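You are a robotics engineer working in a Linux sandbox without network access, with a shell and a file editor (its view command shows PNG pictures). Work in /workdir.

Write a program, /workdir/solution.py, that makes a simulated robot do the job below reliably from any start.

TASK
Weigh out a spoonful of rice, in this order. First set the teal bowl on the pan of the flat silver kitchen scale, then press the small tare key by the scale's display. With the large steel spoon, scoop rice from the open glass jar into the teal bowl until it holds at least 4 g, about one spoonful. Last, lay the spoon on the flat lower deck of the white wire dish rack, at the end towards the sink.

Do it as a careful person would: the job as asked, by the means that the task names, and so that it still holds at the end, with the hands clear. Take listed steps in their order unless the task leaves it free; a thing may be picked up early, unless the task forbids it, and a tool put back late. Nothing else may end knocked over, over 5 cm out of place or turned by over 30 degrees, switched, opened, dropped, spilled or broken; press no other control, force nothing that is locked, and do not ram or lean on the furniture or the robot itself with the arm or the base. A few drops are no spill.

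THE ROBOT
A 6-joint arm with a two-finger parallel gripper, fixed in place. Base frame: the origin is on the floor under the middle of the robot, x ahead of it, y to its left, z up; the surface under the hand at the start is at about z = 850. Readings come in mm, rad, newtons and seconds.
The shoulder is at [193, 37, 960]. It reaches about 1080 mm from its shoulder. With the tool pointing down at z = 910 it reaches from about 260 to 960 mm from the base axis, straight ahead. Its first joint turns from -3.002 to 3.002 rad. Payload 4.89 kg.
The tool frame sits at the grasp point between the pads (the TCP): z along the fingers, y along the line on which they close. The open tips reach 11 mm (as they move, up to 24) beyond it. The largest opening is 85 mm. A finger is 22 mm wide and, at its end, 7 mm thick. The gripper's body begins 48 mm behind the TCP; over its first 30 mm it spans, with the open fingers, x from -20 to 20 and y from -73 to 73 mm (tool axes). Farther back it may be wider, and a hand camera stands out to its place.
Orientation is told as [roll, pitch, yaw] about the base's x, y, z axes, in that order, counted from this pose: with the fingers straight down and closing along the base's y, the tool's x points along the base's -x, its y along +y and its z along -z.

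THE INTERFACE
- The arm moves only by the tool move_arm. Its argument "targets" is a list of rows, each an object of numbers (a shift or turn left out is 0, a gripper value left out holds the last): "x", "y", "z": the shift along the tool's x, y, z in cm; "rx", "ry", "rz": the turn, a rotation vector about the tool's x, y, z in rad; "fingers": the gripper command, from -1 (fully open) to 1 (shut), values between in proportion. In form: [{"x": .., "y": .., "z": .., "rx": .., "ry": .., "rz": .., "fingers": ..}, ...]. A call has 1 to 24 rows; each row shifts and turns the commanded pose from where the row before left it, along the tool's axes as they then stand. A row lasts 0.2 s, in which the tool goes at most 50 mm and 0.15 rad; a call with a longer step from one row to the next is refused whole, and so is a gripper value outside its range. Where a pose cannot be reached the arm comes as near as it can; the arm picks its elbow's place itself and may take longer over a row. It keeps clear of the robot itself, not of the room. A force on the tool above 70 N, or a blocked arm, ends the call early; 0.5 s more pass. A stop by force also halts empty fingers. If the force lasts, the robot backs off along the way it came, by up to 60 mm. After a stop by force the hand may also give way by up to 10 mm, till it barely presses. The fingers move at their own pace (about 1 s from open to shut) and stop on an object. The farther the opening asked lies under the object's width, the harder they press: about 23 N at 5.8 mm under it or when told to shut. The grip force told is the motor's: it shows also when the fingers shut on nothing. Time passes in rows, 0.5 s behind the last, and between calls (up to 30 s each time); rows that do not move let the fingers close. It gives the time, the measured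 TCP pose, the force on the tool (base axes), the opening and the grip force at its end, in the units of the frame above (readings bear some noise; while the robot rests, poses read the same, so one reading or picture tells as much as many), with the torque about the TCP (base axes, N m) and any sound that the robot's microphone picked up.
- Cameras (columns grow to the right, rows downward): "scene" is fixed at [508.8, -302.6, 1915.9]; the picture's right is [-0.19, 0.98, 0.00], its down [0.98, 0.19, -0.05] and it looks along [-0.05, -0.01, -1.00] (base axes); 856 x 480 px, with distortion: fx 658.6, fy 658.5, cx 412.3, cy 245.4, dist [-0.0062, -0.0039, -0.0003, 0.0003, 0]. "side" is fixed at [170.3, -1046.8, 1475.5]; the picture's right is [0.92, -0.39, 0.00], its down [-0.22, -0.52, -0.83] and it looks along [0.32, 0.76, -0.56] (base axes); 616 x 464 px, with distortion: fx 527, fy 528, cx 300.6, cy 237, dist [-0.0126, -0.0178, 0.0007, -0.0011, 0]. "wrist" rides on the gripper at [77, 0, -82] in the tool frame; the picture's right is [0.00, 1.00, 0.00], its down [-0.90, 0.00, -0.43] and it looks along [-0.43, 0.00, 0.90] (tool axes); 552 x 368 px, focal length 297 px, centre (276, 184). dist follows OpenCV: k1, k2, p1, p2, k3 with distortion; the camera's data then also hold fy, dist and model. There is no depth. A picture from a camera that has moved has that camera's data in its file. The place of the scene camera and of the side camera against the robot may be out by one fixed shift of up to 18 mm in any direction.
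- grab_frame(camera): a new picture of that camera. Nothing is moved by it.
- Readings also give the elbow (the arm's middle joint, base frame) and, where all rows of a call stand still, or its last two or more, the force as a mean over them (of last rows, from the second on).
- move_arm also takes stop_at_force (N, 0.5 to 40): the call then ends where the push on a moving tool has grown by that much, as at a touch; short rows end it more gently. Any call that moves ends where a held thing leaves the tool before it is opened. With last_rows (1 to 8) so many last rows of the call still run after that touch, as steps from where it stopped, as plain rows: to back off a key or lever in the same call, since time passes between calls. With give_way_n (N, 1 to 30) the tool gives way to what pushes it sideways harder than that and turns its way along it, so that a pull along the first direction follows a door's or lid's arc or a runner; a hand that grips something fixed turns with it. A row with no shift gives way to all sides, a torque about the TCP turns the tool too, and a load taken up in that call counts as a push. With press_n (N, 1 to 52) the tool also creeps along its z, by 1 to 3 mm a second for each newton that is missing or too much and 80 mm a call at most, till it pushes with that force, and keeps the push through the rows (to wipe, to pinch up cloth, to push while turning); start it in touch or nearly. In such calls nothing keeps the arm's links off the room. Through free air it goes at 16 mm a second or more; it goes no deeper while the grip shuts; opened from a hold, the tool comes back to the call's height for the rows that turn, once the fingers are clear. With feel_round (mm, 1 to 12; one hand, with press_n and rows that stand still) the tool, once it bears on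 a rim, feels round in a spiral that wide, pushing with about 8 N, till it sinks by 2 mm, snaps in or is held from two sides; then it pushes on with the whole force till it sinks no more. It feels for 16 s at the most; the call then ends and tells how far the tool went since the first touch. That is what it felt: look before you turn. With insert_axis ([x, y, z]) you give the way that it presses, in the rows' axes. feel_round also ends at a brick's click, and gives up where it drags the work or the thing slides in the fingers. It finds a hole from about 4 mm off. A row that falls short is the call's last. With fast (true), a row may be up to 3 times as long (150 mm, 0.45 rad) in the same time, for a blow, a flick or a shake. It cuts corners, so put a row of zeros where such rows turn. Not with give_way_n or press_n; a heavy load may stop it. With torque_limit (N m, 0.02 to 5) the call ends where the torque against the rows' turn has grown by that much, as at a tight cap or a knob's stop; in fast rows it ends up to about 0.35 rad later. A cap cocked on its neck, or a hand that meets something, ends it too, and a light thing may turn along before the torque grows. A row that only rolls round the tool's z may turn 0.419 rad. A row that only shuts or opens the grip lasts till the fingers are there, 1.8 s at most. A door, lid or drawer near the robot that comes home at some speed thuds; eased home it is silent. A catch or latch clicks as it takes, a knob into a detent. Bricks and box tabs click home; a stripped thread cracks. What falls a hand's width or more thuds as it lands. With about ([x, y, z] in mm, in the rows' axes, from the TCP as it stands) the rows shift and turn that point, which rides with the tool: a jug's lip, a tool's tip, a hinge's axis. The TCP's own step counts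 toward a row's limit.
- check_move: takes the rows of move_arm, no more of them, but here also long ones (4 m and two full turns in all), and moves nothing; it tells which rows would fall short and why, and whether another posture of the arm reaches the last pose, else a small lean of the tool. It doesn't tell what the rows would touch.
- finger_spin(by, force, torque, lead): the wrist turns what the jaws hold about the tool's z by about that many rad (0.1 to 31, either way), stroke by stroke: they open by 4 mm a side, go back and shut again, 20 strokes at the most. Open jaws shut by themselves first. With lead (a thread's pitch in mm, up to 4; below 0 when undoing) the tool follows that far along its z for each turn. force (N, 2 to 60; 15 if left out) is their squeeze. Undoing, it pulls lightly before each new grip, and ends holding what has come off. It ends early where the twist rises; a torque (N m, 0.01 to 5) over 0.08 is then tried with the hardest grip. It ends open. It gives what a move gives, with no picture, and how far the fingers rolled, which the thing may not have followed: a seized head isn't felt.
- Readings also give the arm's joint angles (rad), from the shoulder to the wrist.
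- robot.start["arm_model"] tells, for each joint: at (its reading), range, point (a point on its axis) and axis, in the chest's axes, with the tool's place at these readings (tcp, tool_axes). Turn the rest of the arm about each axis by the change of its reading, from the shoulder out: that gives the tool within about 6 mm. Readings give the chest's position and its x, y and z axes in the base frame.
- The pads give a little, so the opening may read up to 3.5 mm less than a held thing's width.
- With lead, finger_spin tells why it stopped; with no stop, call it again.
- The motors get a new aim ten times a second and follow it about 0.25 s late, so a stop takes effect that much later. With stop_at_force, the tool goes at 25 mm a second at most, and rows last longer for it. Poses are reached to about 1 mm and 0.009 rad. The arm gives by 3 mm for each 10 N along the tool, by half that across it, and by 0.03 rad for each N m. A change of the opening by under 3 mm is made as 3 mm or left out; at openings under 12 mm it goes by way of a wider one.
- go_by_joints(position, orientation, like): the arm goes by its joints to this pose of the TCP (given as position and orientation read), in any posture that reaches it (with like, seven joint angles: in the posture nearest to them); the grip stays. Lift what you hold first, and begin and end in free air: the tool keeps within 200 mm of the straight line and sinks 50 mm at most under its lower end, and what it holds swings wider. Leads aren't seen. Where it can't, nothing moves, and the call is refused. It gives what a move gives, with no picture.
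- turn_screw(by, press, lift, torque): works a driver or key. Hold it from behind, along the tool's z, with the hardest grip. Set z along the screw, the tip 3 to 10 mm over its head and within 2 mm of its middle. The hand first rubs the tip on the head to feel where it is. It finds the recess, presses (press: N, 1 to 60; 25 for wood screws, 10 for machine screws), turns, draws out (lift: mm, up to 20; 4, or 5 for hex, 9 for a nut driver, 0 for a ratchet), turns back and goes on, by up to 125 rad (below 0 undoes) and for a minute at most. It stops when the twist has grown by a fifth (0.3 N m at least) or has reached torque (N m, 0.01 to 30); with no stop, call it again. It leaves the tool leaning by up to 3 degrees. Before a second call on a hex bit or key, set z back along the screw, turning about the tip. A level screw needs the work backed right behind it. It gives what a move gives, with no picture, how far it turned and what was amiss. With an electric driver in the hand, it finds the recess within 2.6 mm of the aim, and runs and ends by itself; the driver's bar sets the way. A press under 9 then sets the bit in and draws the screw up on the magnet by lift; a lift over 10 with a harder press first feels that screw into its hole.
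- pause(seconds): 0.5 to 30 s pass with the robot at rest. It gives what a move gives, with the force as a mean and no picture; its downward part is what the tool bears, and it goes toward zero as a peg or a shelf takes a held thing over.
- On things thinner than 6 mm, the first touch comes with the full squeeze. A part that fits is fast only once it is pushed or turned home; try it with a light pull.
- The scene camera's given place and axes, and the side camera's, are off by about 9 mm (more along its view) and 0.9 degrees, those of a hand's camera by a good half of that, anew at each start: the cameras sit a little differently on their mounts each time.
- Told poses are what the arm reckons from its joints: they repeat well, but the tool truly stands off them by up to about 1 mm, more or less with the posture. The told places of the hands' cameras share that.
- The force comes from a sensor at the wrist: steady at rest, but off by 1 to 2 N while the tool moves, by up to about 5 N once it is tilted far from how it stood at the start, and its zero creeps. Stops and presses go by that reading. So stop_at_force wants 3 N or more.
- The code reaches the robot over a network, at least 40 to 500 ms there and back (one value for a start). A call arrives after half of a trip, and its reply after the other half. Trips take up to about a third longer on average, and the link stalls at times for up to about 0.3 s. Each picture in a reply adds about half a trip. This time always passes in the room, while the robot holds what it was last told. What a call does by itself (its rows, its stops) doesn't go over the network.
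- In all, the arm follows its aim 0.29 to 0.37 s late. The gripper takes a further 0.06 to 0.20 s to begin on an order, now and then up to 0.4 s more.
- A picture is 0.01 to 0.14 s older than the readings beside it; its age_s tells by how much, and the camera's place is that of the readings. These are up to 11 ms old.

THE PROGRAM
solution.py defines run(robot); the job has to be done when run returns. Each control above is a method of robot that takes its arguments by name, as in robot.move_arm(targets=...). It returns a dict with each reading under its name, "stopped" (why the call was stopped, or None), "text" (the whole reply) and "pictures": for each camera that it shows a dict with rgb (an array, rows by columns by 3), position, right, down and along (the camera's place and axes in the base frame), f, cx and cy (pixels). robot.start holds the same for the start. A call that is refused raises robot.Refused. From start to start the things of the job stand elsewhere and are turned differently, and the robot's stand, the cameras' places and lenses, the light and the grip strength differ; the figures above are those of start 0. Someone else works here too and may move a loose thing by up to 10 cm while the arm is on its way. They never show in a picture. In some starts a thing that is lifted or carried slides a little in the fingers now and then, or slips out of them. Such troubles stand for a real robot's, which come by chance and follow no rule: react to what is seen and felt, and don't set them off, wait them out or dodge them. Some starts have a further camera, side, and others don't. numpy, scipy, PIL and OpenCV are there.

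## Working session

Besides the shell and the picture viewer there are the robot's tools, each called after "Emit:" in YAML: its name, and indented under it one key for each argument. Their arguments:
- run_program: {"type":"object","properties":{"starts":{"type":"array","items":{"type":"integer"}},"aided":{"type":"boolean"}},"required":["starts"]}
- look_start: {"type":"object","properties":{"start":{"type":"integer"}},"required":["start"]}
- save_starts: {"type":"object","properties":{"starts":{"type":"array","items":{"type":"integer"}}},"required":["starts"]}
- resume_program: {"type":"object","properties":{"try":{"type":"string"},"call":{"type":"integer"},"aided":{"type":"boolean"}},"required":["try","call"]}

Start 0 reads:
time_s: 0.0
position: [302.2, -365.9, 1214.3]
orientation: [0.0, 0.0, 0.0]
wrist_force: [0.0, 0.0, 0.0]
moment: [0.0, 0.0, 0.0]
opening: 85.1
gripper_force: 0.0
joint angles: [-1.297, -0.157, 0.0, 1.532, 1.374, 1.571, -1.297]
elbow: [49.2, 66.0, 1380.0]
chest position: [-0.0, 0.1, 960.1]
chest axes: [[1.0, 0.0, 0.0], [0.0, 1.0, 0.0], [0.0, 0.0, 1.0]]
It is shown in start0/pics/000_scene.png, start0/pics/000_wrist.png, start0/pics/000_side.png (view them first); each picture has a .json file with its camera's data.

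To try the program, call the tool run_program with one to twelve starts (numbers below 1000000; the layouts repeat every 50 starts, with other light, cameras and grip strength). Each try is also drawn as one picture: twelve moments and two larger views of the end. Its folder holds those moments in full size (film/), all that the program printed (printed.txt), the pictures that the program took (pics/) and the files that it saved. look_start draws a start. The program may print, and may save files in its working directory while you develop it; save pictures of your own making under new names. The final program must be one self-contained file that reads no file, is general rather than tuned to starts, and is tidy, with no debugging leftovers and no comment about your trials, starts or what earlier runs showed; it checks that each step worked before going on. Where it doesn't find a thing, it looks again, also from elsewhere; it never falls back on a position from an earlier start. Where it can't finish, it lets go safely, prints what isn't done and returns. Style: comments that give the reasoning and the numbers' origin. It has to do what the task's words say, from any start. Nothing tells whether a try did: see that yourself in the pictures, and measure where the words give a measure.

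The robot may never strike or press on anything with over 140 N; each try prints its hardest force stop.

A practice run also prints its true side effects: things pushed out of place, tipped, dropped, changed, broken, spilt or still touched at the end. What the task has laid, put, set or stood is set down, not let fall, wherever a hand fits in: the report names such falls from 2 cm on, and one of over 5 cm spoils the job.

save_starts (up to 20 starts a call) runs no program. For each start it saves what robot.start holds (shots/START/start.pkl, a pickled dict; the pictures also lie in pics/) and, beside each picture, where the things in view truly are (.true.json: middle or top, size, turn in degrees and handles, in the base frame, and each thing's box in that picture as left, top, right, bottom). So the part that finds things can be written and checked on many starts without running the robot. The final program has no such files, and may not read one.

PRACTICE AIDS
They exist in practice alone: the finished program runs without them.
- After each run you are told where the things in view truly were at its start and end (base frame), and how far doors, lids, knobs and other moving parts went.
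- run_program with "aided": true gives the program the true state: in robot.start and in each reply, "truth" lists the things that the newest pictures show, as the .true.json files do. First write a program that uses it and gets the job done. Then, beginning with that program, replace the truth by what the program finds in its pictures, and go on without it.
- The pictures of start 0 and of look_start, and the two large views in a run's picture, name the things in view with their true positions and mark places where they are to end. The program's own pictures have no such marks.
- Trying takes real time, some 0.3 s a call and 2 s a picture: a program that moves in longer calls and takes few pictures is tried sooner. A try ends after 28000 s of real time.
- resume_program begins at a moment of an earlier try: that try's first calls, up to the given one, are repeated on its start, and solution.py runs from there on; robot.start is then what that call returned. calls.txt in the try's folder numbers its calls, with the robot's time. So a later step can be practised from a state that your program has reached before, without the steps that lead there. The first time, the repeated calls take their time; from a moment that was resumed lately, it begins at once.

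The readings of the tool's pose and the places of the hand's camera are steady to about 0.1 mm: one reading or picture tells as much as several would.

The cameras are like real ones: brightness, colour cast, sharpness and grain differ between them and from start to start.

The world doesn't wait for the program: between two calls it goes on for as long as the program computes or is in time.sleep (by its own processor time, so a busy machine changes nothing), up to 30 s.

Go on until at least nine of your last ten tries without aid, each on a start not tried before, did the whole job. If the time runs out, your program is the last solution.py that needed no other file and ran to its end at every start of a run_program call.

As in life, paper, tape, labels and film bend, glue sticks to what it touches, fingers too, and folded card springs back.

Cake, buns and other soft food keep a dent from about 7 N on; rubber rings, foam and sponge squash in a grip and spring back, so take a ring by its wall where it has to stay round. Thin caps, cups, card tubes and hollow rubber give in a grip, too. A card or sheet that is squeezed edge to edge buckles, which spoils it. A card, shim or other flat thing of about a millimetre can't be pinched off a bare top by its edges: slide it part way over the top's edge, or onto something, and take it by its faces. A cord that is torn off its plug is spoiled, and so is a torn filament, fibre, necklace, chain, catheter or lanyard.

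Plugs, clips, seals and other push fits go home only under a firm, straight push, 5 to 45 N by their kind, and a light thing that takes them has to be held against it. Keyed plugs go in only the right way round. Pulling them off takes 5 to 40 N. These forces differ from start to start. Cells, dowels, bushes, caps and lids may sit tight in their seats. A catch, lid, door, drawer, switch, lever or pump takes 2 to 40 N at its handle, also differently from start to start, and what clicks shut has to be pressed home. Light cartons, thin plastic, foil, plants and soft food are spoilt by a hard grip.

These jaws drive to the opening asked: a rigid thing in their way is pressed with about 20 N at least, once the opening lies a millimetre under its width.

```bash
cd /workdir; ls -laR . | head -50; cat start0/pics/*.json; nproc; free -g; python3 -V
```

```text
.:
total 16
drwxr-xr-x  4 agent agent 4096 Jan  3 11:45 .
drwxr-xr-x 22 root  root  4096 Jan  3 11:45 ..
drwxr-xr-x  2 agent agent 4096 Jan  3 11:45 pics
drwxr-xr-x  3 agent agent 4096 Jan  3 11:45 start0

./pics:
total 8
drwxr-xr-x 2 agent agent 4096 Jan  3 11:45 .
drwxr-xr-x 4 agent agent 4096 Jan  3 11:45 ..

./start0:
total 12
drwxr-xr-x 3 agent agent 4096 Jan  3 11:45 .
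drwxr-xr-x 4 agent agent 4096 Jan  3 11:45 ..
drwxr-xr-x 2 agent agent 4096 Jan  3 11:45 pics

./start0/pics:
total 1416
drwxr-xr-x 2 agent agent   4096 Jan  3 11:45 .
drwxr-xr-x 3 agent agent   4096 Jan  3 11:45 ..
-rw-r--r-- 1 agent agent    277 Jan  1  1970 000_scene.json
-rw-r--r-- 1 agent agent 671549 Jan  1  1970 000_scene.png
-rw-r--r-- 1 agent agent    276 Jan  1  1970 000_side.json
-rw-r--r-- 1 agent agent 450995 Jan  1  1970 000_side.png
-rw-r--r-- 1 agent agent    196 Jan  1  1970 000_wrist.json
-rw-r--r-- 1 agent agent 301543 Jan  1  1970 000_wrist.png
{"position": [508.8, -302.6, 1915.9], "right": [-0.1897, 0.9818, 0.0], "down": [0.9805, 0.1894, -0.0524], "along": [-0.0515, -0.0099, -0.9986], "f": 658.6, "cx": 412.3, "cy": 245.4, "fy": 658.5, "dist": [-0.0062, -0.0039, -0.0003, 0.0003, 0], "model": "radial", "age_s": 0.092}{"position": [170.3, -1046.8, 1475.5], "right": [0.9218, -0.3878, 0.0], "down": [-0.2175, -0.517, -0.8279], "along": [0.321, 0.7631, -0.5609], "f": 527.0, "cx": 300.6, "cy": 237.0, "fy": 528.0, "dist": [-0.0126, -0.0178, 0.0007, -0.0011, 0], "model": "radial", "age_s": 0.077}{"position": [225.4, -365.8, 1295.9], "right": [-0.0002, 1.0, -0.0013], "down": [0.9029, 0.0008, 0.4299], "along": [0.4299, -0.0011, -0.9029], "f": 296.7, "cx": 276.0, "cy": 184.0, "age_s": 0.042}2
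               total        used        free      shared  buff/cache   available
Mem:               3           0           3           0           0           3
Swap:              0           0           0
Python 3.13.15
```

View /workdir/start0/pics/000_scene.png

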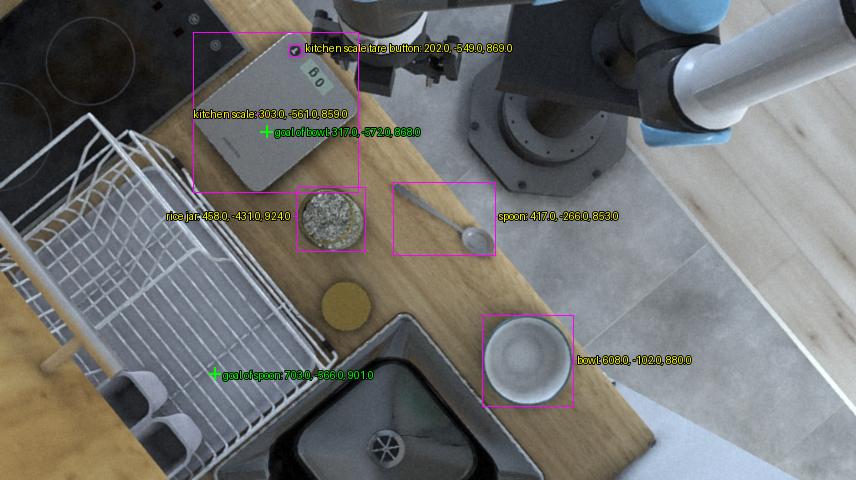

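View /workdir/start0/pics/000_wrist.png

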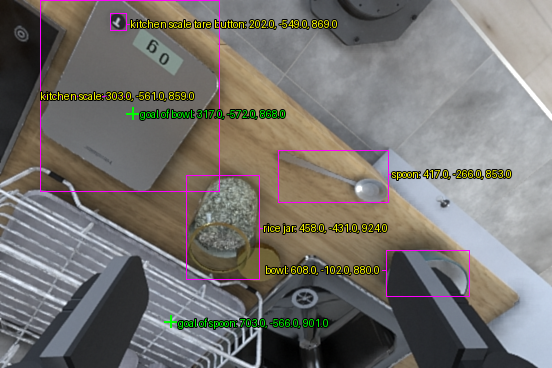

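View /workdir/start0/pics/000_side.png

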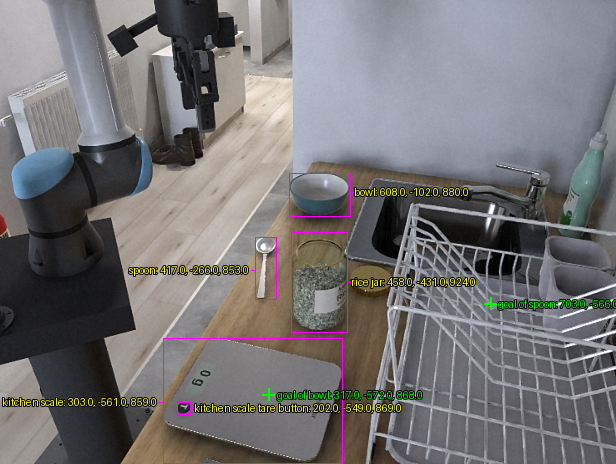

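Emit:
save_starts:
  starts: [0,1,2,3,4,5,6,7,8,9,10,11,12,13,14,15,16,17,18,19]

```text
shots/0: start.pkl, pics/000_scene.true.json, pics/000_wrist.true.json, pics/000_side.true.json
shots/1: start.pkl, pics/000_scene.true.json, pics/000_wrist.true.json, pics/000_side.true.json
shots/2: start.pkl, pics/000_scene.true.json, pics/000_wrist.true.json, pics/000_side.true.json
shots/3: start.pkl, pics/000_scene.true.json, pics/000_wrist.true.json, pics/000_side.true.json
shots/4: start.pkl, pics/000_scene.true.json, pics/000_wrist.true.json, pics/000_side.true.json
shots/5: start.pkl, pics/000_scene.true.json, pics/000_wrist.true.json, pics/000_side.true.json
shots/6: start.pkl, pics/000_scene.true.json, pics/000_wrist.true.json, pics/000_side.true.json
shots/7: start.pkl, pics/000_scene.true.json, pics/000_wrist.true.json, pics/000_side.true.json
shots/8: start.pkl, pics/000_scene.true.json, pics/000_wrist.true.json, pics/000_side.true.json
shots/9: start.pkl, pics/000_scene.true.json, pics/000_wrist.true.json, pics/000_side.true.json
shots/10: start.pkl, pics/000_scene.true.json, pics/000_wrist.true.json, pics/000_side.true.json
shots/11: start.pkl, pics/000_scene.true.json, pics/000_wrist.true.json, pics/000_side.true.json
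shots/12: start.pkl, pics/000_scene.true.json, pics/000_wrist.true.json, pics/000_side.true.json
shots/13: start.pkl, pics/000_scene.true.json, pics/000_wrist.true.json, pics/000_side.true.json
shots/14: start.pkl, pics/000_scene.true.json, pics/000_wrist.true.json, pics/000_side.true.json
shots/15: start.pkl, pics/000_scene.true.json, pics/000_wrist.true.json, pics/000_side.true.json
shots/16: start.pkl, pics/000_scene.true.json, pics/000_wrist.true.json, pics/000_side.true.json
shots/17: start.pkl, pics/000_scene.true.json, pics/000_wrist.true.json, pics/000_side.true.json
shots/18: start.pkl, pics/000_scene.true.json, pics/000_wrist.true.json, pics/000_side.true.json
shots/19: start.pkl, pics/000_scene.true.json, pics/000_wrist.true.json, pics/000_side.true.json
```

```bash
cd /workdir; ls -R shots/0; for f in shots/0/pics/*.true.json; do echo $f; cat $f; echo; done; python3 -c "
import pickle
d=pickle.load(open('shots/0/start.pkl','rb'))
for k,v in d.items():
    if k!='pictures': print(k,':',v)
for k,v in d['pictures'].items():
    print(k,{a:(b if a!='rgb' else b.shape) for a,b in v.items()})
"; pip list 2>/dev/null
```

```text
shots/0:
pics
start.pkl

shots/0/pics:
000_scene.json
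000_scene.png
000_scene.true.json
000_side.json
000_side.png
000_side.true.json
000_wrist.json
000_wrist.png
000_wrist.true.json
shots/0/pics/000_scene.true.json
{"time_s": 0.0, "things": [{"name": "bowl", "centre": [608.0, -102.0, 880.0], "size": [136.0, 133.0, 59.0], "yaw": -50.0, "tilt": 0, "foot_top_z": [850.0, 909.0], "box": [482, 315, 573, 406]}, {"name": "kitchen scale pan", "top": [317.0, -572.0, 868.0], "size": [146.0, 140.0], "yaw": -129.0}, {"name": "kitchen scale tare button", "centre": [202.0, -549.0, 869.0], "handles": [[202.0, -549.0, 871.0]], "moves": "slides", "axis": [0.0, 0.0, -1.0], "now": -0.0, "shut_open": [0.0, 2.0], "box": [289, 45, 301, 56]}, {"name": "spoon", "centre": [417.0, -266.0, 853.0], "size": [189.0, 39.0, 6.0], "yaw": 67.0, "tilt": 0, "foot_top_z": [850.0, 856.0], "box": [393, 182, 495, 255]}, {"name": "rice jar", "centre": [458.0, -431.0, 924.0], "size": [90.0, 90.0, 148.0], "yaw": 37.0, "tilt": 0, "foot_top_z": [850.0, 998.0], "box": [297, 187, 365, 251]}, {"name": "dish rack", "top": [703.0, -566.0, 901.0], "size": [170.0, 220.0], "yaw": -129.0}, {"name": "kitchen scale", "centre": [303.0, -561.0, 859.0], "size": [170.0, 220.0, 18.0], "yaw": -129.0, "tilt": 0, "foot_top_z": [850.0, 868.0], "box": [193, 32, 358, 192]}]}
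shots/0/pics/000_side.true.json
{"time_s": 0.0, "things": [{"name": "bowl", "centre": [608.0, -102.0, 880.0], "size": [136.0, 133.0, 59.0], "yaw": -50.0, "tilt": 0, "foot_top_z": [850.0, 909.0], "box": [289, 173, 350, 216]}, {"name": "kitchen scale pan", "top": [317.0, -572.0, 868.0], "size": [146.0, 140.0], "yaw": -129.0}, {"name": "kitchen scale tare button", "centre": [202.0, -549.0, 869.0], "handles": [[202.0, -549.0, 871.0]], "moves": "slides", "axis": [0.0, 0.0, -1.0], "now": -0.0, "shut_open": [0.0, 2.0], "box": [177, 402, 190, 414]}, {"name": "spoon", "centre": [417.0, -266.0, 853.0], "size": [189.0, 39.0, 6.0], "yaw": 67.0, "tilt": 0, "foot_top_z": [850.0, 856.0], "box": [255, 237, 276, 299]}, {"name": "rice jar", "centre": [458.0, -431.0, 924.0], "size": [90.0, 90.0, 148.0], "yaw": 37.0, "tilt": 0, "foot_top_z": [850.0, 998.0], "box": [291, 232, 347, 332]}, {"name": "dish rack", "top": [703.0, -566.0, 901.0], "size": [170.0, 220.0], "yaw": -129.0}, {"name": "kitchen scale", "centre": [303.0, -561.0, 859.0], "size": [170.0, 220.0, 18.0], "yaw": -129.0, "tilt": 0, "foot_top_z": [850.0, 868.0], "box": [163, 338, 342, 463]}]}
shots/0/pics/000_wrist.true.json
{"time_s": 0.0, "things": [{"name": "bowl", "centre": [608.0, -102.0, 880.0], "size": [136.0, 133.0, 59.0], "yaw": -50.0, "tilt": 0, "foot_top_z": [850.0, 909.0], "box": [386, 250, 469, 296]}, {"name": "kitchen scale pan", "top": [317.0, -572.0, 868.0], "size": [146.0, 140.0], "yaw": -129.0}, {"name": "kitchen scale tare button", "centre": [202.0, -549.0, 869.0], "handles": [[202.0, -549.0, 871.0]], "moves": "slides", "axis": [0.0, 0.0, -1.0], "now": -0.0, "shut_open": [0.0, 2.0], "box": [110, 13, 126, 30]}, {"name": "spoon", "centre": [417.0, -266.0, 853.0], "size": [189.0, 39.0, 6.0], "yaw": 67.0, "tilt": 0,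 "foot_top_z": [850.0, 856.0], "box": [278, 150, 388, 202]}, {"name": "rice jar", "centre": [458.0, -431.0, 924.0], "size": [90.0, 90.0, 148.0], "yaw": 37.0, "tilt": 0, "foot_top_z": [850.0, 998.0], "box": [186, 175, 259, 279]}, {"name": "dish rack", "top": [703.0, -566.0, 901.0], "size": [170.0, 220.0], "yaw": -129.0}, {"name": "kitchen scale", "centre": [303.0, -561.0, 859.0], "size": [170.0, 220.0, 18.0], "yaw": -129.0, "tilt": 0, "foot_top_z": [850.0, 868.0], "box": [40, 0, 219, 191]}]}
stopped : None
text : time_s: 0.0
position: [302.2, -365.9, 1214.3]
orientation: [0.0, 0.0, 0.0]
wrist_force: [0.0, 0.0, 0.0]
moment: [0.0, 0.0, 0.0]
opening: 85.1
gripper_force: 0.0
joint angles: [-1.297, -0.157, 0.0, 1.532, 1.374, 1.571, -1.297]
elbow: [49.2, 66.0, 1380.0]
chest position: [-0.0, 0.1, 960.1]
chest axes: [[1.0, 0.0, 0.0], [0.0, 1.0, 0.0], [0.0, 0.0, 1.0]]
time_s : 0.0
position : [302.2, -365.9, 1214.3]
orientation : [0.0, 0.0, 0.0]
wrist_force : [0.0, 0.0, 0.0]
moment : [0.0, 0.0, 0.0]
opening : 85.1
gripper_force : 0.0
joint angles : [-1.297, -0.157, 0.0, 1.532, 1.374, 1.571, -1.297]
elbow : [49.2, 66.0, 1380.0]
chest position : [-0.0, 0.1, 960.1]
chest axes : [[1.0, 0.0, 0.0], [0.0, 1.0, 0.0], [0.0, 0.0, 1.0]]
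arm_model : {'at': [-1.29608, -0.15778, 0.0, 1.53205, 1.37445, 1.57097, -1.29661], 'range': [[-2.96706, 2.96706], [-1.65806, 1.95477], [0.0, 0.0], [0.03491, 2.86234], [-1.15192, 4.76475], [-2.96706, 2.96706], [-3.05433, 3.05433]], 'point': [[60.0, 0.0, 0.0], [192.8, 37.4, 0.0], [192.8, 37.4, 0.0], [48.6, 66.2, 419.7], [152.9, -303.9, 496.3], [275.1, -269.4, 496.3], [302.2, -365.7, 396.3]], 'axis': [[0.0, 0.0, 1.0], [0.9625, 0.2712, 0.0], [0.0, 0.0, 0.0], [0.9625, 0.2712, 0.0], [-0.9625, -0.2712, 0.0], [-0.2712, 0.9625, -0.0003], [0.0, -0.0003, -1.0]], 'slides': [False, False, False, False, False, False, False], 'tcp': [302.2, -365.7, 254.3], 'tool_axes': [[-1.0, -0.0004, 0.0], [-0.0004, 1.0, -0.0003], [0.0, -0.0003, -1.0]]}
scene {'position': array([ 508.8, -302.6, 1915.9]), 'right': array([-0.1897,  0.9818,  0.    ]), 'down': array([ 0.9805,  0.1894, -0.0524]), 'along': array([-0.0515, -0.0099, -0.9986]), 'f': 658.6, 'cx': 412.3, 'cy': 245.4, 'fy': 658.5, 'dist': array([-0.0062, -0.0039, -0.0003,  0.0003,  0.    ]), 'model': 'radial', 'age_s': 0.092, 'rgb': (480, 856, 3)}
wrist {'position': array([ 225.4, -365.8, 1295.9]), 'right': array([-2.0e-04,  1.0e+00, -1.3e-03]), 'down': array([9.029e-01, 8.000e-04, 4.299e-01]), 'along': array([ 0.4299, -0.0011, -0.9029]), 'f': 296.7, 'cx': 276.0, 'cy': 184.0, 'age_s': 0.042, 'rgb': (368, 552, 3)}
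side {'position': array([  170.3, -1046.8,  1475.5]), 'right': array([ 0.9218, -0.3878,  0.    ]), 'down': array([-0.2175, -0.517 , -0.8279]), 'along': array([ 0.321 ,  0.7631, -0.5609]), 'f': 527.0, 'cx': 300.6, 'cy': 237.0, 'fy': 528.0, 'dist': array([-0.0126, -0.0178,  0.0007, -0.0011,  0.    ]), 'model': 'radial', 'age_s': 0.077, 'rgb': (464, 616, 3)}
```

```bash
cd /workdir; mkdir -p dev; cat > dev/mont.py <<'E'
import sys,cv2,numpy as np
def mont(files,cols,out,scale=1.0,size=None):
    ims=[cv2.imread(f) if isinstance(f,str) else f for f in files]
    ims=[i for i in ims if i is not None]
    if size is None: size=(int(ims[0].shape[1]*scale),int(ims[0].shape[0]*scale))
    ims=[cv2.resize(i,size,interpolation=cv2.INTER_AREA if i.shape[1]>size[0] else cv2.INTER_CUBIC) for i in ims]
    while len(ims)%cols: ims.append(np.zeros_like(ims[0]))
    cv2.imwrite(out,np.vstack([np.hstack(ims[i:i+cols]) for i in range(0,len(ims),cols)]))
if __name__=='__main__':
    mont(sys.argv[4:],int(sys.argv[2]),sys.argv[1],float(sys.argv[3]))
E
python3 dev/mont.py dev/m1.png 3 0.7 $(for i in 1 2 3 4 5 6 7 8 9 10 11 12; do echo shots/$i/pics/000_scene.png; done)
python3 - <<'E'
import json,pickle,numpy as np
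for s in range(20):
    d=pickle.load(open(f'shots/{s}/start.pkl','rb'))
    T={}
    for c in d['pictures']:
        for t in json.load(open(f'shots/{s}/pics/000_{c}.true.json'))['things']: T[t['name']]=t
    print(s,d['position'],d['orientation'],list(d['pictures']),d['pictures']['scene']['position'],d['pictures']['scene']['rgb'].shape,d['pictures']['wrist']['rgb'].shape,d['pictures']['wrist']['f'], d['chest position'])
    for k in sorted(T):
        t=T[k]; print('    ',k,t.get('centre',t.get('top')),t.get('size'),t.get('yaw'))
E
```

```text
0 [302.2, -365.9, 1214.3] [0.0, 0.0, 0.0] ['scene', 'wrist', 'side'] [ 508.8 -302.6 1915.9] (480, 856, 3) (368, 552, 3) 296.7 [-0.0, 0.1, 960.1]
     bowl [608.0, -102.0, 880.0] [136.0, 133.0, 59.0] -50.0
     dish rack [703.0, -566.0, 901.0] [170.0, 220.0] -129.0
     kitchen scale [303.0, -561.0, 859.0] [170.0, 220.0, 18.0] -129.0
     kitchen scale pan [317.0, -572.0, 868.0] [146.0, 140.0] -129.0
     kitchen scale tare button [202.0, -549.0, 869.0] None None
     rice jar [458.0, -431.0, 924.0] [90.0, 90.0, 148.0] 37.0
     spoon [417.0, -266.0, 853.0] [189.0, 39.0, 6.0] 67.0
1 [44.8, -472.0, 1221.6] [0.0, 0.002, 0.002] ['scene', 'wrist', 'side'] [ 238.3 -266.8 1913.5] (480, 856, 3) (368, 552, 3) 296.7 [-0.1, -0.2, 960.1]
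     back ring key [70.0, -690.0, 856.0] None None
     bowl [646.0, -97.0, 880.0] [136.0, 133.0, 59.0] 64.0
     dish rack [610.0, -612.0, 901.0] [170.0, 220.0] -138.0
     front ring key [29.0, -727.0, 856.0] None None
     hob power key [111.0, -653.0, 856.0] None None
     kitchen scale [216.0, -548.0, 859.0] [170.0, 220.0, 18.0] -138.0
     kitchen scale pan [228.0, -562.0, 868.0] [146.0, 140.0] -138.0
     kitchen scale tare button [117.0, -522.0, 869.0] None None
     rice jar [417.0, -466.0, 924.0] [90.0, 90.0, 148.0] -44.0
     spoon [450.0, -267.0, 853.0] [189.0, 39.0, 6.0] -173.0
2 [516.7, -218.1, 1141.1] [0.0, 0.0, 0.002] ['scene', 'wrist', 'side'] [ 644.2  -71.9 2243.1] (480, 856, 3) (368, 552, 3) 296.7 [-0.1, 0.0, 960.0]
     bowl [642.0, -41.0, 880.0] [136.0, 133.0, 59.0] -151.0
     dish rack [697.0, -535.0, 901.0] [170.0, 220.0] -130.0
     kitchen scale pan [311.0, -533.0, 868.0] [146.0, 140.0] -130.0
     kitchen scale tare button [196.0, -508.0, 869.0] None None
     lid [582.0, -356.0, 858.0] [77.0, 76.0, 15.0] 140.0
     rice jar [460.0, -456.0, 924.0] [90.0, 90.0, 148.0] -38.0
     spoon [475.0, -230.0, 853.0] [189.0, 39.0, 6.0] 168.0
3 [182.0, -471.1, 1227.4] [0.0, 0.0, 0.0] ['scene', 'wrist', 'side'] [ 333.5 -192.4 1878.5] (480, 856, 3) (368, 552, 3) 296.7 [-0.2, -0.0, 959.8]
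     back ring key [197.0, -700.0, 856.0] None None
     bowl [730.0, -63.0, 880.0] [136.0, 133.0, 59.0] 76.0
     dish rack [726.0, -564.0, 901.0] [170.0, 220.0] -131.0
     hob power key [233.0, -659.0, 856.0] None None
     kitchen scale [327.0, -544.0, 859.0] [170.0, 220.0, 18.0] -131.0
     kitchen scale pan [340.0, -555.0, 868.0] [146.0, 140.0] -131.0
     kitchen scale tare button [226.0, -528.0, 869.0] None None
     rice jar [508.0, -422.0, 924.0] [90.0, 90.0, 148.0] 46.0
     spoon [487.0, -260.0, 853.0] [189.0, 39.0, 6.0] 39.0
4 [41.1, -529.7, 1191.9] [0.0, 0.0, 0.0] ['scene', 'wrist', 'side'] [ 530.1 -256.3 1905.3] (480, 856, 3) (368, 552, 3) 296.7 [0.0, -0.2, 959.9]
     back ring key [54.0, -657.0, 856.0] None None
     bowl [591.0, -130.0, 880.0] [136.0, 133.0, 59.0] -118.0
     dish rack [597.0, -603.0, 901.0] [170.0, 220.0] -140.0
     front ring key [12.0, -692.0, 856.0] None None
     hob minus key [-30.0, -727.0, 856.0] None None
     hob plus key [-72.0, -763.0, 856.0] None None
     hob power key [96.0, -622.0, 856.0] None None
     kitchen scale [206.0, -522.0, 859.0] [170.0, 220.0, 18.0] -140.0
     kitchen scale pan [218.0, -536.0, 868.0] [146.0, 140.0] -140.0
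     kitchen scale tare button [109.0, -491.0, 869.0] None None
     rice jar [321.0, -369.0, 924.0] [90.0, 90.0, 148.0] 175.0
     spoon [431.0, -229.0, 853.0] [189.0, 39.0, 6.0] -140.0
5 [399.0, -243.1, 1163.1] [0.0, 0.0, 0.0] ['scene', 'wrist', 'side'] [ 353.  -424.7 1907.6] (480, 856, 3) (368, 552, 3) 296.7 [-0.1, 0.0, 960.2]
     bowl [704.0, -119.0, 880.0] [136.0, 133.0, 59.0] -123.0
     dish rack [643.0, -643.0, 901.0] [170.0, 220.0] -140.0
     kitchen scale pan [264.0, -576.0, 868.0] [146.0, 140.0] -140.0
     kitchen scale tare button [155.0, -532.0, 869.0] None None
     lid [560.0, -448.0, 858.0] [77.0, 76.0, 15.0] 130.0
     rice jar [440.0, -485.0, 924.0] [90.0, 90.0, 148.0] -162.0
     spoon [477.0, -270.0, 853.0] [189.0, 39.0, 6.0] -140.0
6 [611.3, -113.9, 1148.3] [0.0, 0.002, 0.004] ['scene', 'wrist', 'side'] [ 652.7  -62.7 1868. ] (480, 856, 3) (368, 552, 3) 296.7 [-0.1, -0.1, 959.8]
     bowl [643.0, -82.0, 880.0] [136.0, 133.0, 59.0] 7.0
     dish rack [731.0, -559.0, 901.0] [170.0, 220.0] -129.0
     kitchen scale pan [346.0, -569.0, 868.0] [146.0, 140.0] -129.0
     kitchen scale tare button [230.0, -547.0, 869.0] None None
     lid [611.0, -384.0, 858.0] [77.0, 76.0, 15.0] 141.0
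     rice jar [503.0, -473.0, 924.0] [90.0, 90.0, 148.0] -16.0
     spoon [465.0, -272.0, 853.0] [189.0, 39.0, 6.0] 61.0
7 [215.1, -474.6, 1210.1] [0.0, -0.002, 0.002] ['scene', 'wrist', 'side'] [ 427.7 -284.2 1888.5] (480, 856, 3) (368, 552, 3) 296.7 [0.0, -0.0, 960.0]
     back ring key [147.0, -657.0, 856.0] None None
     bowl [690.0, -95.0, 880.0] [136.0, 133.0, 59.0] 149.0
     dish rack [681.0, -545.0, 901.0] [170.0, 220.0] -134.0
     front ring key [109.0, -697.0, 856.0] None None
     hob power key [185.0, -618.0, 856.0] None None
     kitchen scale [283.0, -507.0, 859.0] [170.0, 220.0, 18.0] -134.0
     kitchen scale pan [296.0, -519.0, 868.0] [146.0, 140.0] -134.0
     kitchen scale tare button [183.0, -487.0, 869.0] None None
     rice jar [451.0, -445.0, 924.0] [90.0, 90.0, 148.0] 14.0
     spoon [421.0, -248.0, 853.0] [189.0, 39.0, 6.0] 65.0
8 [326.0, -344.4, 1232.6] [0.0, 0.0, 0.0] ['scene', 'wrist', 'side'] [ 479.3 -352.6 1909.1] (480, 856, 3) (368, 552, 3) 296.7 [0.0, -0.1, 960.1]
     bowl [610.0, -155.0, 880.0] [136.0, 133.0, 59.0] -178.0
     dish rack [551.0, -618.0, 901.0] [170.0, 220.0] -138.0
     kitchen scale pan [170.0, -564.0, 868.0] [146.0, 140.0] -138.0
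     kitchen scale tare button [59.0, -524.0, 869.0] None None
     lid [462.0, -425.0, 858.0] [77.0, 76.0, 15.0] 132.0
     rice jar [289.0, -434.0, 924.0] [90.0, 90.0, 148.0] -80.0
     spoon [385.0, -279.0, 853.0] [189.0, 39.0, 6.0] -133.0
9 [498.1, -256.6, 1166.9] [0.0, 0.0, 0.002] ['scene', 'wrist', 'side'] [ 460.5 -229.6 1871.7] (480, 856, 3) (368, 552, 3) 296.7 [-0.1, 0.1, 960.1]
     bowl [617.0, -239.0, 880.0] [136.0, 133.0, 59.0] -37.0
     dish rack [598.0, -675.0, 901.0] [170.0, 220.0] -138.0
     kitchen scale pan [217.0, -619.0, 868.0] [146.0, 140.0] -138.0
     kitchen scale tare button [107.0, -578.0, 869.0] None None
     lid [510.0, -482.0, 858.0] [77.0, 76.0, 15.0] 132.0
     rice jar [375.0, -554.0, 924.0] [90.0, 90.0, 148.0] 94.0
     spoon [458.0, -343.0, 853.0] [189.0, 39.0, 6.0] -162.0
10 [502.5, -229.2, 1198.7] [-0.002, 0.002, -0.002] ['scene', 'wrist', 'side'] [ 665.9 -172.3 1867.1] (480, 856, 3) (368, 552, 3) 296.7 [0.1, -0.1, 959.9]
     bowl [673.0, -70.0, 880.0] [136.0, 133.0, 59.0] -102.0
     dish rack [729.0, -508.0, 901.0] [170.0, 220.0] -129.0
     kitchen scale pan [344.0, -517.0, 868.0] [146.0, 140.0] -129.0
     kitchen scale tare button [228.0, -495.0, 869.0] None None
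     lid [609.0, -333.0, 858.0] [77.0, 76.0, 15.0] 141.0
     rice jar [390.0, -346.0, 924.0] [90.0, 90.0, 148.0] -78.0
     spoon [492.0, -175.0, 853.0] [189.0, 39.0, 6.0] -129.0
11 [246.2, -434.8, 1134.4] [0.002, 0.002, 0.0] ['scene', 'wrist', 'side'] [ 411.2  -43.1 1847.7] (480, 856, 3) (368, 552, 3) 296.7 [-0.2, -0.0, 960.1]
     back ring key [129.0, -676.0, 856.0] None None
     bowl [629.0, -83.0, 880.0] [136.0, 133.0, 59.0] 40.0
     dish rack [653.0, -526.0, 901.0] [170.0, 220.0] -130.0
     hob power key [164.0, -634.0, 856.0] None None
     kitchen scale [254.0, -516.0, 859.0] [170.0, 220.0, 18.0] -130.0
     kitchen scale pan [268.0, -528.0, 868.0] [146.0, 140.0] -130.0
     kitchen scale tare button [153.0, -503.0, 869.0] None None
     lid [537.0, -348.0, 858.0] [77.0, 76.0, 15.0] 140.0
     rice jar [395.0, -406.0, 924.0] [90.0, 90.0, 148.0] -122.0
     spoon [399.0, -163.0, 853.0] [189.0, 39.0, 6.0] -126.0
12 [89.9, -503.5, 1171.0] [0.0, 0.0, 0.0] ['scene', 'wrist', 'side'] [ 558.  -184.5 1909. ] (480, 856, 3) (368, 552, 3) 296.7 [0.1, -0.0, 960.1]
     back ring key [115.0, -671.0, 856.0] None None
     bowl [685.0, -96.0, 880.0] [136.0, 133.0, 59.0] -106.0
     dish rack [655.0, -594.0, 901.0] [170.0, 220.0] -138.0
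     front ring key [75.0, -708.0, 856.0] None None
     hob minus key [34.0, -745.0, 856.0] None None
     hob plus key [-7.0, -782.0, 856.0] None None
     hob power key [156.0, -634.0, 856.0] None None
     kitchen scale [261.0, -529.0, 859.0] [170.0, 220.0, 18.0] -138.0
     kitchen scale pan [273.0, -543.0, 868.0] [146.0, 140.0] -138.0
     kitchen scale tare button [163.0, -503.0, 869.0] None None
     rice jar [466.0, -451.0, 924.0] [90.0, 90.0, 148.0] 51.0
     spoon [455.0, -248.0, 853.0] [189.0, 39.0, 6.0] -140.0
13 [484.0, -356.7, 1144.8] [0.0, 0.0, 0.001] ['scene', 'wrist', 'side'] [ 366.8 -391.2 1890. ] (480, 856, 3) (368, 552, 3) 296.7 [-0.1, -0.0, 960.0]
     bowl [682.0, -259.0, 880.0] [136.0, 133.0, 59.0] -150.0
     dish rack [594.0, -701.0, 901.0] [170.0, 220.0] -141.0
     kitchen scale pan [216.0, -629.0, 868.0] [146.0, 140.0] -141.0
     kitchen scale tare button [107.0, -583.0, 869.0] None None
     lid [514.0, -504.0, 858.0] [77.0, 76.0, 15.0] 129.0
     rice jar [337.0, -523.0, 924.0] [90.0, 90.0, 148.0] -126.0
     spoon [400.0, -368.0, 853.0] [189.0, 39.0, 6.0] -57.0
14 [469.6, -66.6, 1221.0] [0.0, -0.002, 0.0] ['scene', 'wrist', 'side'] [ 253.5 -348.2 1859.3] (480, 856, 3) (368, 552, 3) 296.7 [-0.0, -0.1, 960.0]
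     bowl [662.0, -29.0, 880.0] [136.0, 133.0, 59.0] 11.0
     dish rack [701.0, -505.0, 901.0] [170.0, 220.0] -131.0
     kitchen scale pan [315.0, -500.0, 868.0] [146.0, 140.0] -131.0
     kitchen scale tare button [201.0, -474.0, 869.0] None None
     rice jar [449.0, -407.0, 924.0] [90.0, 90.0, 148.0] 143.0
     spoon [477.0, -220.0, 853.0] [189.0, 39.0, 6.0] 133.0
15 [543.4, 19.0, 1206.7] [0.0, 0.0, 0.0] ['scene', 'wrist', 'side'] [ 238.4 -475.6 1882.3] (480, 856, 3) (368, 552, 3) 296.7 [-0.0, -0.1, 960.0]
     bowl [671.0, -126.0, 880.0] [136.0, 133.0, 59.0] -48.0
     dish rack [595.0, -616.0, 901.0] [170.0, 220.0] -139.0
     kitchen scale pan [214.0, -555.0, 868.0] [146.0, 140.0] -139.0
     kitchen scale tare button [105.0, -513.0, 869.0] None None
     rice jar [340.0, -424.0, 924.0] [90.0, 90.0, 148.0] 172.0
     spoon [425.0, -271.0, 853.0] [189.0, 39.0, 6.0] -62.0
16 [355.5, -355.0, 1194.6] [0.002, 0.0, 0.0] ['scene', 'wrist', 'side'] [ 167.9 -440.5 2215.6] (480, 856, 3) (368, 552, 3) 296.7 [-0.2, 0.1, 960.0]
     bowl [607.0, -102.0, 880.0] [136.0, 133.0, 59.0] -72.0
     dish rack [603.0, -575.0, 901.0] [170.0, 220.0] -135.0
     kitchen scale [206.0, -532.0, 859.0] [170.0, 220.0, 18.0] -135.0
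     kitchen scale pan [219.0, -545.0, 868.0] [146.0, 140.0] -135.0
     kitchen scale tare button [106.0, -511.0, 869.0] None None
     lid [502.0, -389.0, 858.0] [77.0, 76.0, 15.0] 135.0
     rice jar [329.0, -415.0, 924.0] [90.0, 90.0, 148.0] -30.0
     spoon [386.0, -251.0, 853.0] [189.0, 39.0, 6.0] 173.0
17 [131.8, -544.3, 1169.6] [0.005, 0.0, 0.0] ['scene', 'wrist', 'side'] [ 546.8 -107.5 1892. ] (480, 856, 3) (368, 552, 3) 296.7 [0.0, -0.1, 960.2]
     back ring key [103.0, -661.0, 856.0] None None
     bowl [596.0, -44.0, 880.0] [136.0, 133.0, 59.0] -44.0
     dish rack [635.0, -543.0, 901.0] [170.0, 220.0] -133.0
     front ring key [65.0, -701.0, 856.0] None None
     hob minus key [27.0, -741.0, 856.0] None None
     hob plus key [-10.0, -781.0, 856.0] None None
     hob power key [140.0, -621.0, 856.0] None None
     kitchen scale [237.0, -509.0, 859.0] [170.0, 220.0, 18.0] -133.0
     kitchen scale pan [251.0, -521.0, 868.0] [146.0, 140.0] -133.0
     kitchen scale tare button [137.0, -490.0, 869.0] None None
     rice jar [434.0, -419.0, 924.0] [90.0, 90.0, 148.0] 146.0
     spoon [391.0, -181.0, 853.0] [189.0, 39.0, 6.0] -139.0
18 [169.4, -443.3, 1231.6] [-0.003, 0.0, 0.0] ['scene', 'wrist', 'side'] [ 546.4 -250.1 1913.6] (480, 856, 3) (368, 552, 3) 296.7 [0.1, -0.2, 960.0]
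     bowl [696.0, -73.0, 880.0] [136.0, 133.0, 59.0] 103.0
     dish rack [692.0, -589.0, 901.0] [170.0, 220.0] -132.0
     hob power key [199.0, -677.0, 856.0] None None
     kitchen scale [294.0, -563.0, 859.0] [170.0, 220.0, 18.0] -132.0
     kitchen scale pan [307.0, -575.0, 868.0] [146.0, 140.0] -132.0
     kitchen scale tare button [193.0, -546.0, 869.0] None None
     rice jar [394.0, -445.0, 924.0] [90.0, 90.0, 148.0] 57.0
     spoon [436.0, -268.0, 853.0] [189.0, 39.0, 6.0] -160.0
19 [128.6, -456.6, 1182.5] [0.002, 0.0, -0.002] ['scene', 'wrist', 'side'] [ 546.7 -147.5 1885.3] (480, 856, 3) (368, 552, 3) 296.7 [0.1, 0.1, 960.0]
     back ring key [145.0, -738.0, 856.0] None None
     bowl [688.0, -123.0, 880.0] [136.0, 133.0, 59.0] -173.0
     dish rack [674.0, -604.0, 901.0] [170.0, 220.0] -132.0
     hob power key [181.0, -697.0, 856.0] None None
     kitchen scale [275.0, -582.0, 859.0] [170.0, 220.0, 18.0] -132.0
     kitchen scale pan [288.0, -594.0, 868.0] [146.0, 140.0] -132.0
     kitchen scale tare button [174.0, -566.0, 869.0] None None
     rice jar [376.0, -447.0, 924.0] [90.0, 90.0, 148.0] 77.0
     spoon [442.0, -325.0, 853.0] [189.0, 39.0, 6.0] 162.0
```

View /workdir/dev/m1.png

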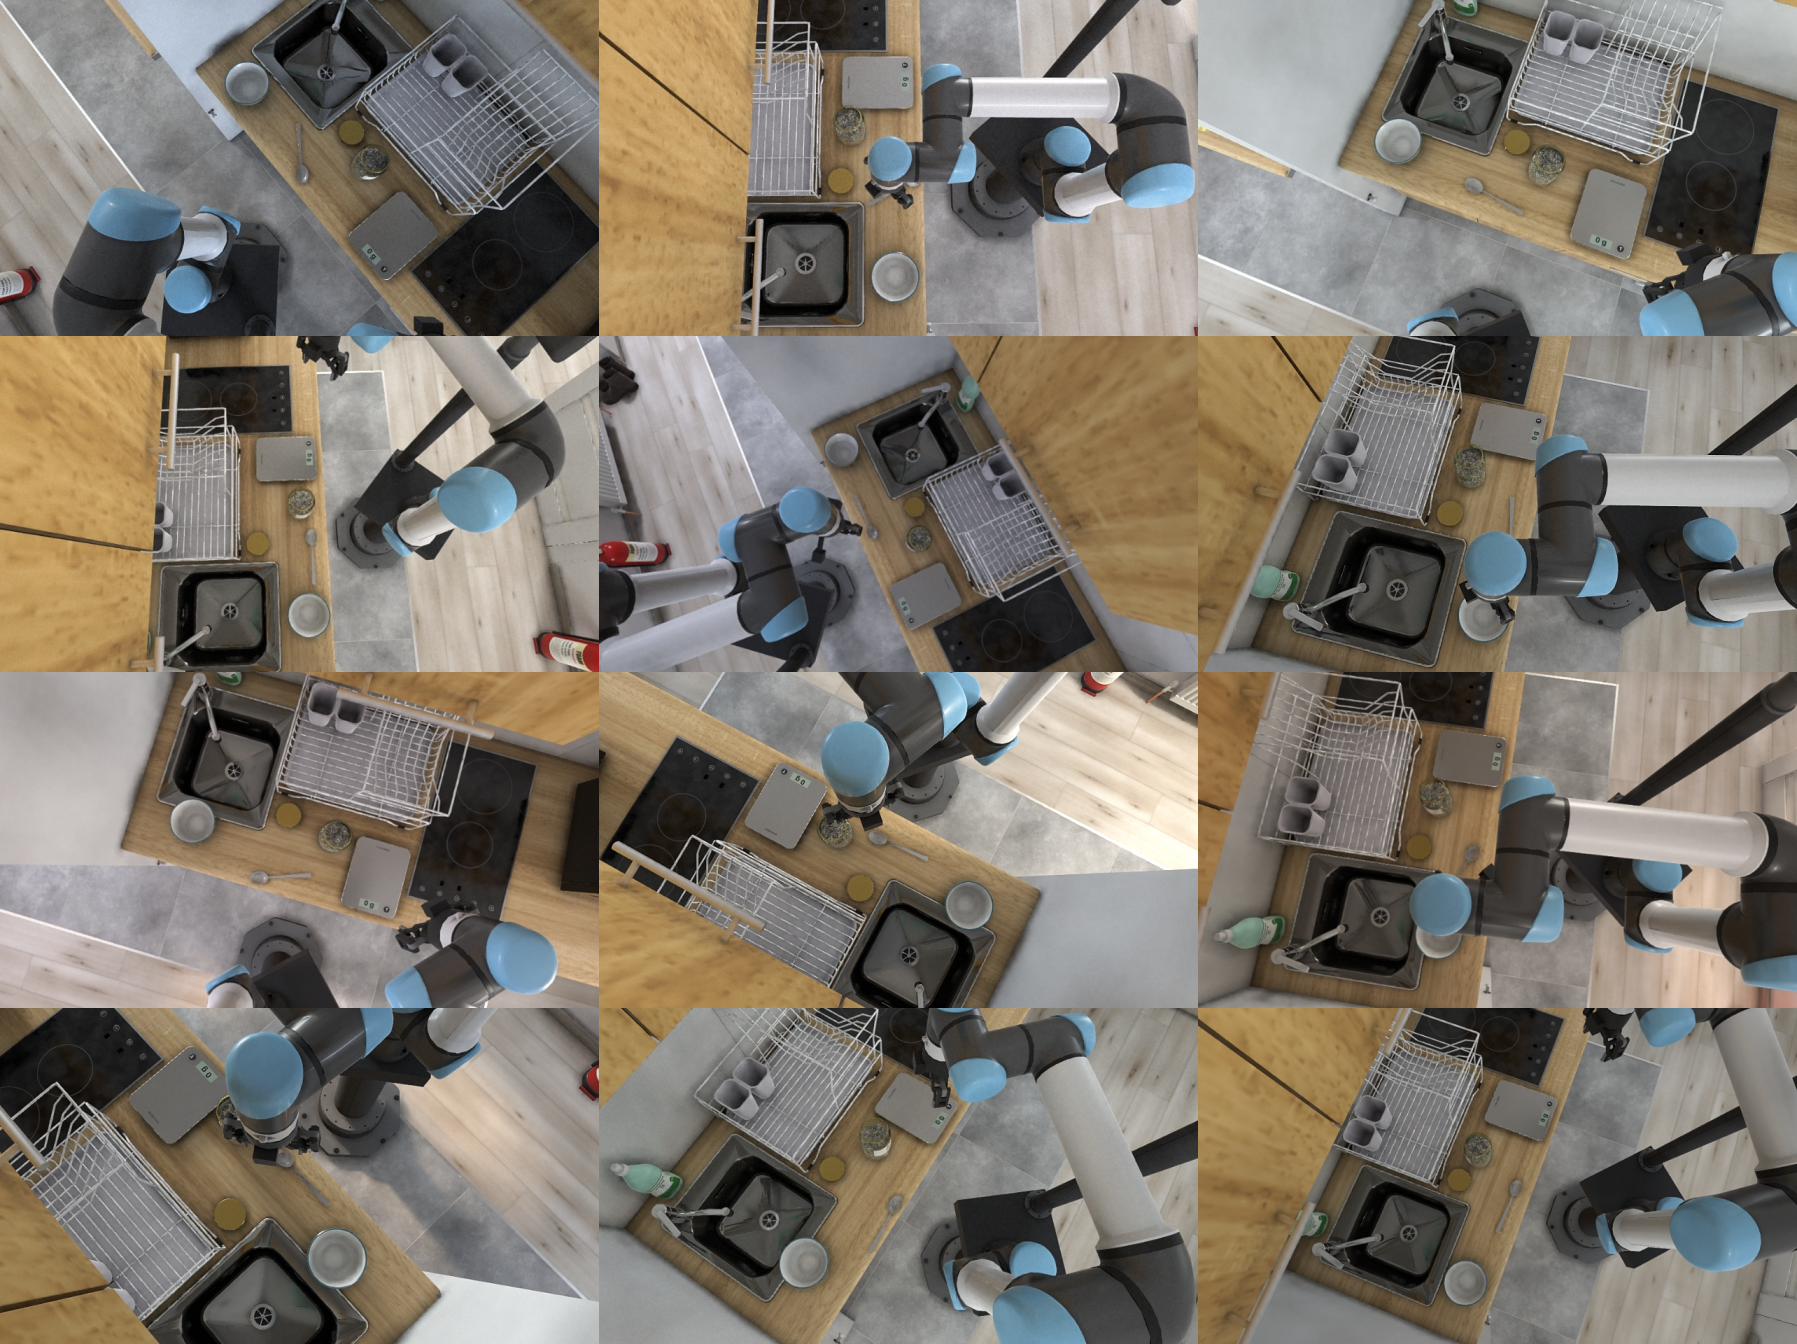

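```bash
cd /workdir; python3 dev/mont.py dev/m2.png 3 1.0 $(for i in 1 2 3 4 5 6 ; do echo shots/$i/pics/000_side.png; done); python3 dev/mont.py dev/m3.png 3 1.0 $(for i in 0 2 5 8 9 10 13 16 18; do echo shots/$i/pics/000_wrist.png; done)
python3 - <<'E'
import json,pickle,numpy as np
for s in range(20):
    d=pickle.load(open(f'shots/{s}/start.pkl','rb'))
    T={}
    for c in d['pictures']:
        for t in json.load(open(f'shots/{s}/pics/000_{c}.true.json'))['things']: T[t['name']]=t
    p=np.array(T['kitchen scale pan']['top']);b=np.array(T['kitchen scale tare button']['centre']); r=np.array(T['dish rack']['top'])
    a=np.radians(T['dish rack']['yaw']+180)
    a=np.arctan2(*(r-p)[[1,0]])
    a0=np.radians(T['dish rack']['yaw']+180)
    u=np.array([np.cos(a0),np.sin(a0),0]); v=np.array([np.sin(a0),-np.cos(a0),0])
    f=lambda q:np.round([(np.array(q)-p)@u,(np.array(q)-p)@v]).astype(int).tolist()
    print(s,round(np.degrees(a0)),'rack',f(r),'btn',f(b),'base',f([0,0,0]),'bowl',f(T['bowl']['centre']),'jar',f(T['rice jar']['centre']),'spoon',f(T['spoon']['centre']),round((T['spoon']['yaw']-np.degrees(a0)+180)%360-180),'lid',f(T['lid']['centre']) if 'lid' in T else None, 'tcp',f(d['position']))
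E
```

```text
0 51 rack [248, 296] btn [-54, -104] base [245, -606] bowl [548, -70] jar [198, 21] spoon [301, -115] 16 lid None tcp [151, -141]
1 42 rack [250, 293] btn [-56, -104] base [207, -570] bowl [622, -66] jar [205, 55] spoon [362, -71] 145 lid None tcp [-76, -189]
2 50 rack [247, 297] btn [-55, -104] base [208, -581] bowl [590, -63] jar [155, 65] spoon [338, -69] 118 lid [310, 94] tcp [373, -45]
3 49 rack [246, 297] btn [-54, -104] base [196, -621] bowl [627, -28] jar [211, 40] spoon [319, -83] -10 lid None tcp [-40, -174]
4 40 rack [247, 295] btn [-55, -105] base [178, -551] bowl [547, -71] jar [186, -62] spoon [361, -98] -180 lid None tcp [-131, -119]
5 40 rack [247, 295] btn [-55, -104] base [168, -611] bowl [631, -67] jar [193, 43] spoon [360, -97] -180 lid [309, 92] tcp [317, -168]
6 51 rack [250, 293] btn [-56, -104] base [224, -627] bowl [565, -76] jar [173, 62] spoon [306, -94] 10 lid [311, 90] tcp [521, -80]
7 46 rack [249, 295] btn [-55, -104] base [168, -573] bowl [579, -11] jar [161, 60] spoon [282, -98] 19 lid None tcp [-24, -89]
8 42 rack [247, 295] btn [-56, -104] base [251, -533] bowl [601, -10] jar [175, -17] spoon [350, -68] -175 lid [310, 92] tcp [263, -59]
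9 42 rack [246, 297] btn [-54, -104] base [253, -605] bowl [552, -15] jar [161, 57] spoon [364, -44] 156 lid [309, 94] tcp [451, -81]
10 51 rack [249, 294] btn [-56, -104] base [185, -593] bowl [554, -26] jar [162, -72] spoon [359, -100] -180 lid [310, 90] tcp [323, -58]
11 50 rack [249, 294] btn [-55, -104] base [232, -545] bowl [573, -9] jar [175, 19] spoon [364, -134] -176 lid [311, 90] tcp [57, -77]
12 42 rack [250, 294] btn [-55, -103] base [160, -586] bowl [605, -57] jar [205, 61] spoon [333, -97] 178 lid None tcp [-110, -152]
13 39 rack [248, 294] btn [-56, -104] base [228, -625] bowl [595, 6] jar [161, -6] spoon [307, -87] -96 lid [310, 90] tcp [380, -43]
14 49 rack [249, 295] btn [-55, -103] base [171, -566] bowl [583, -47] jar [158, 40] spoon [318, -61] 84 lid None tcp [429, -168]
15 41 rack [248, 296] btn [-55, -103] base [203, -559] bowl [626, -24] jar [181, -16] spoon [346, -76] -103 lid None tcp [625, -217]
16 45 rack [250, 293] btn [-56, -104] base [231, -540] bowl [588, -39] jar [170, -14] spoon [326, -90] 128 lid [310, 90] tcp [231, -38]
17 47 rack [246, 296] btn [-55, -105] base [210, -539] bowl [584, -73] jar [199, 64] spoon [344, -129] 174 lid None tcp [-98, -71]
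18 48 rack [247, 295] btn [-55, -104] base [222, -613] bowl [633, -47] jar [155, -22] spoon [314, -110] 152 lid None tcp [6, -190]
19 48 rack [251, 294] btn [-55, -103] base [249, -611] bowl [618, -18] jar [168, -33] spoon [303, -66] 114 lid None tcp [-5, -210]
```

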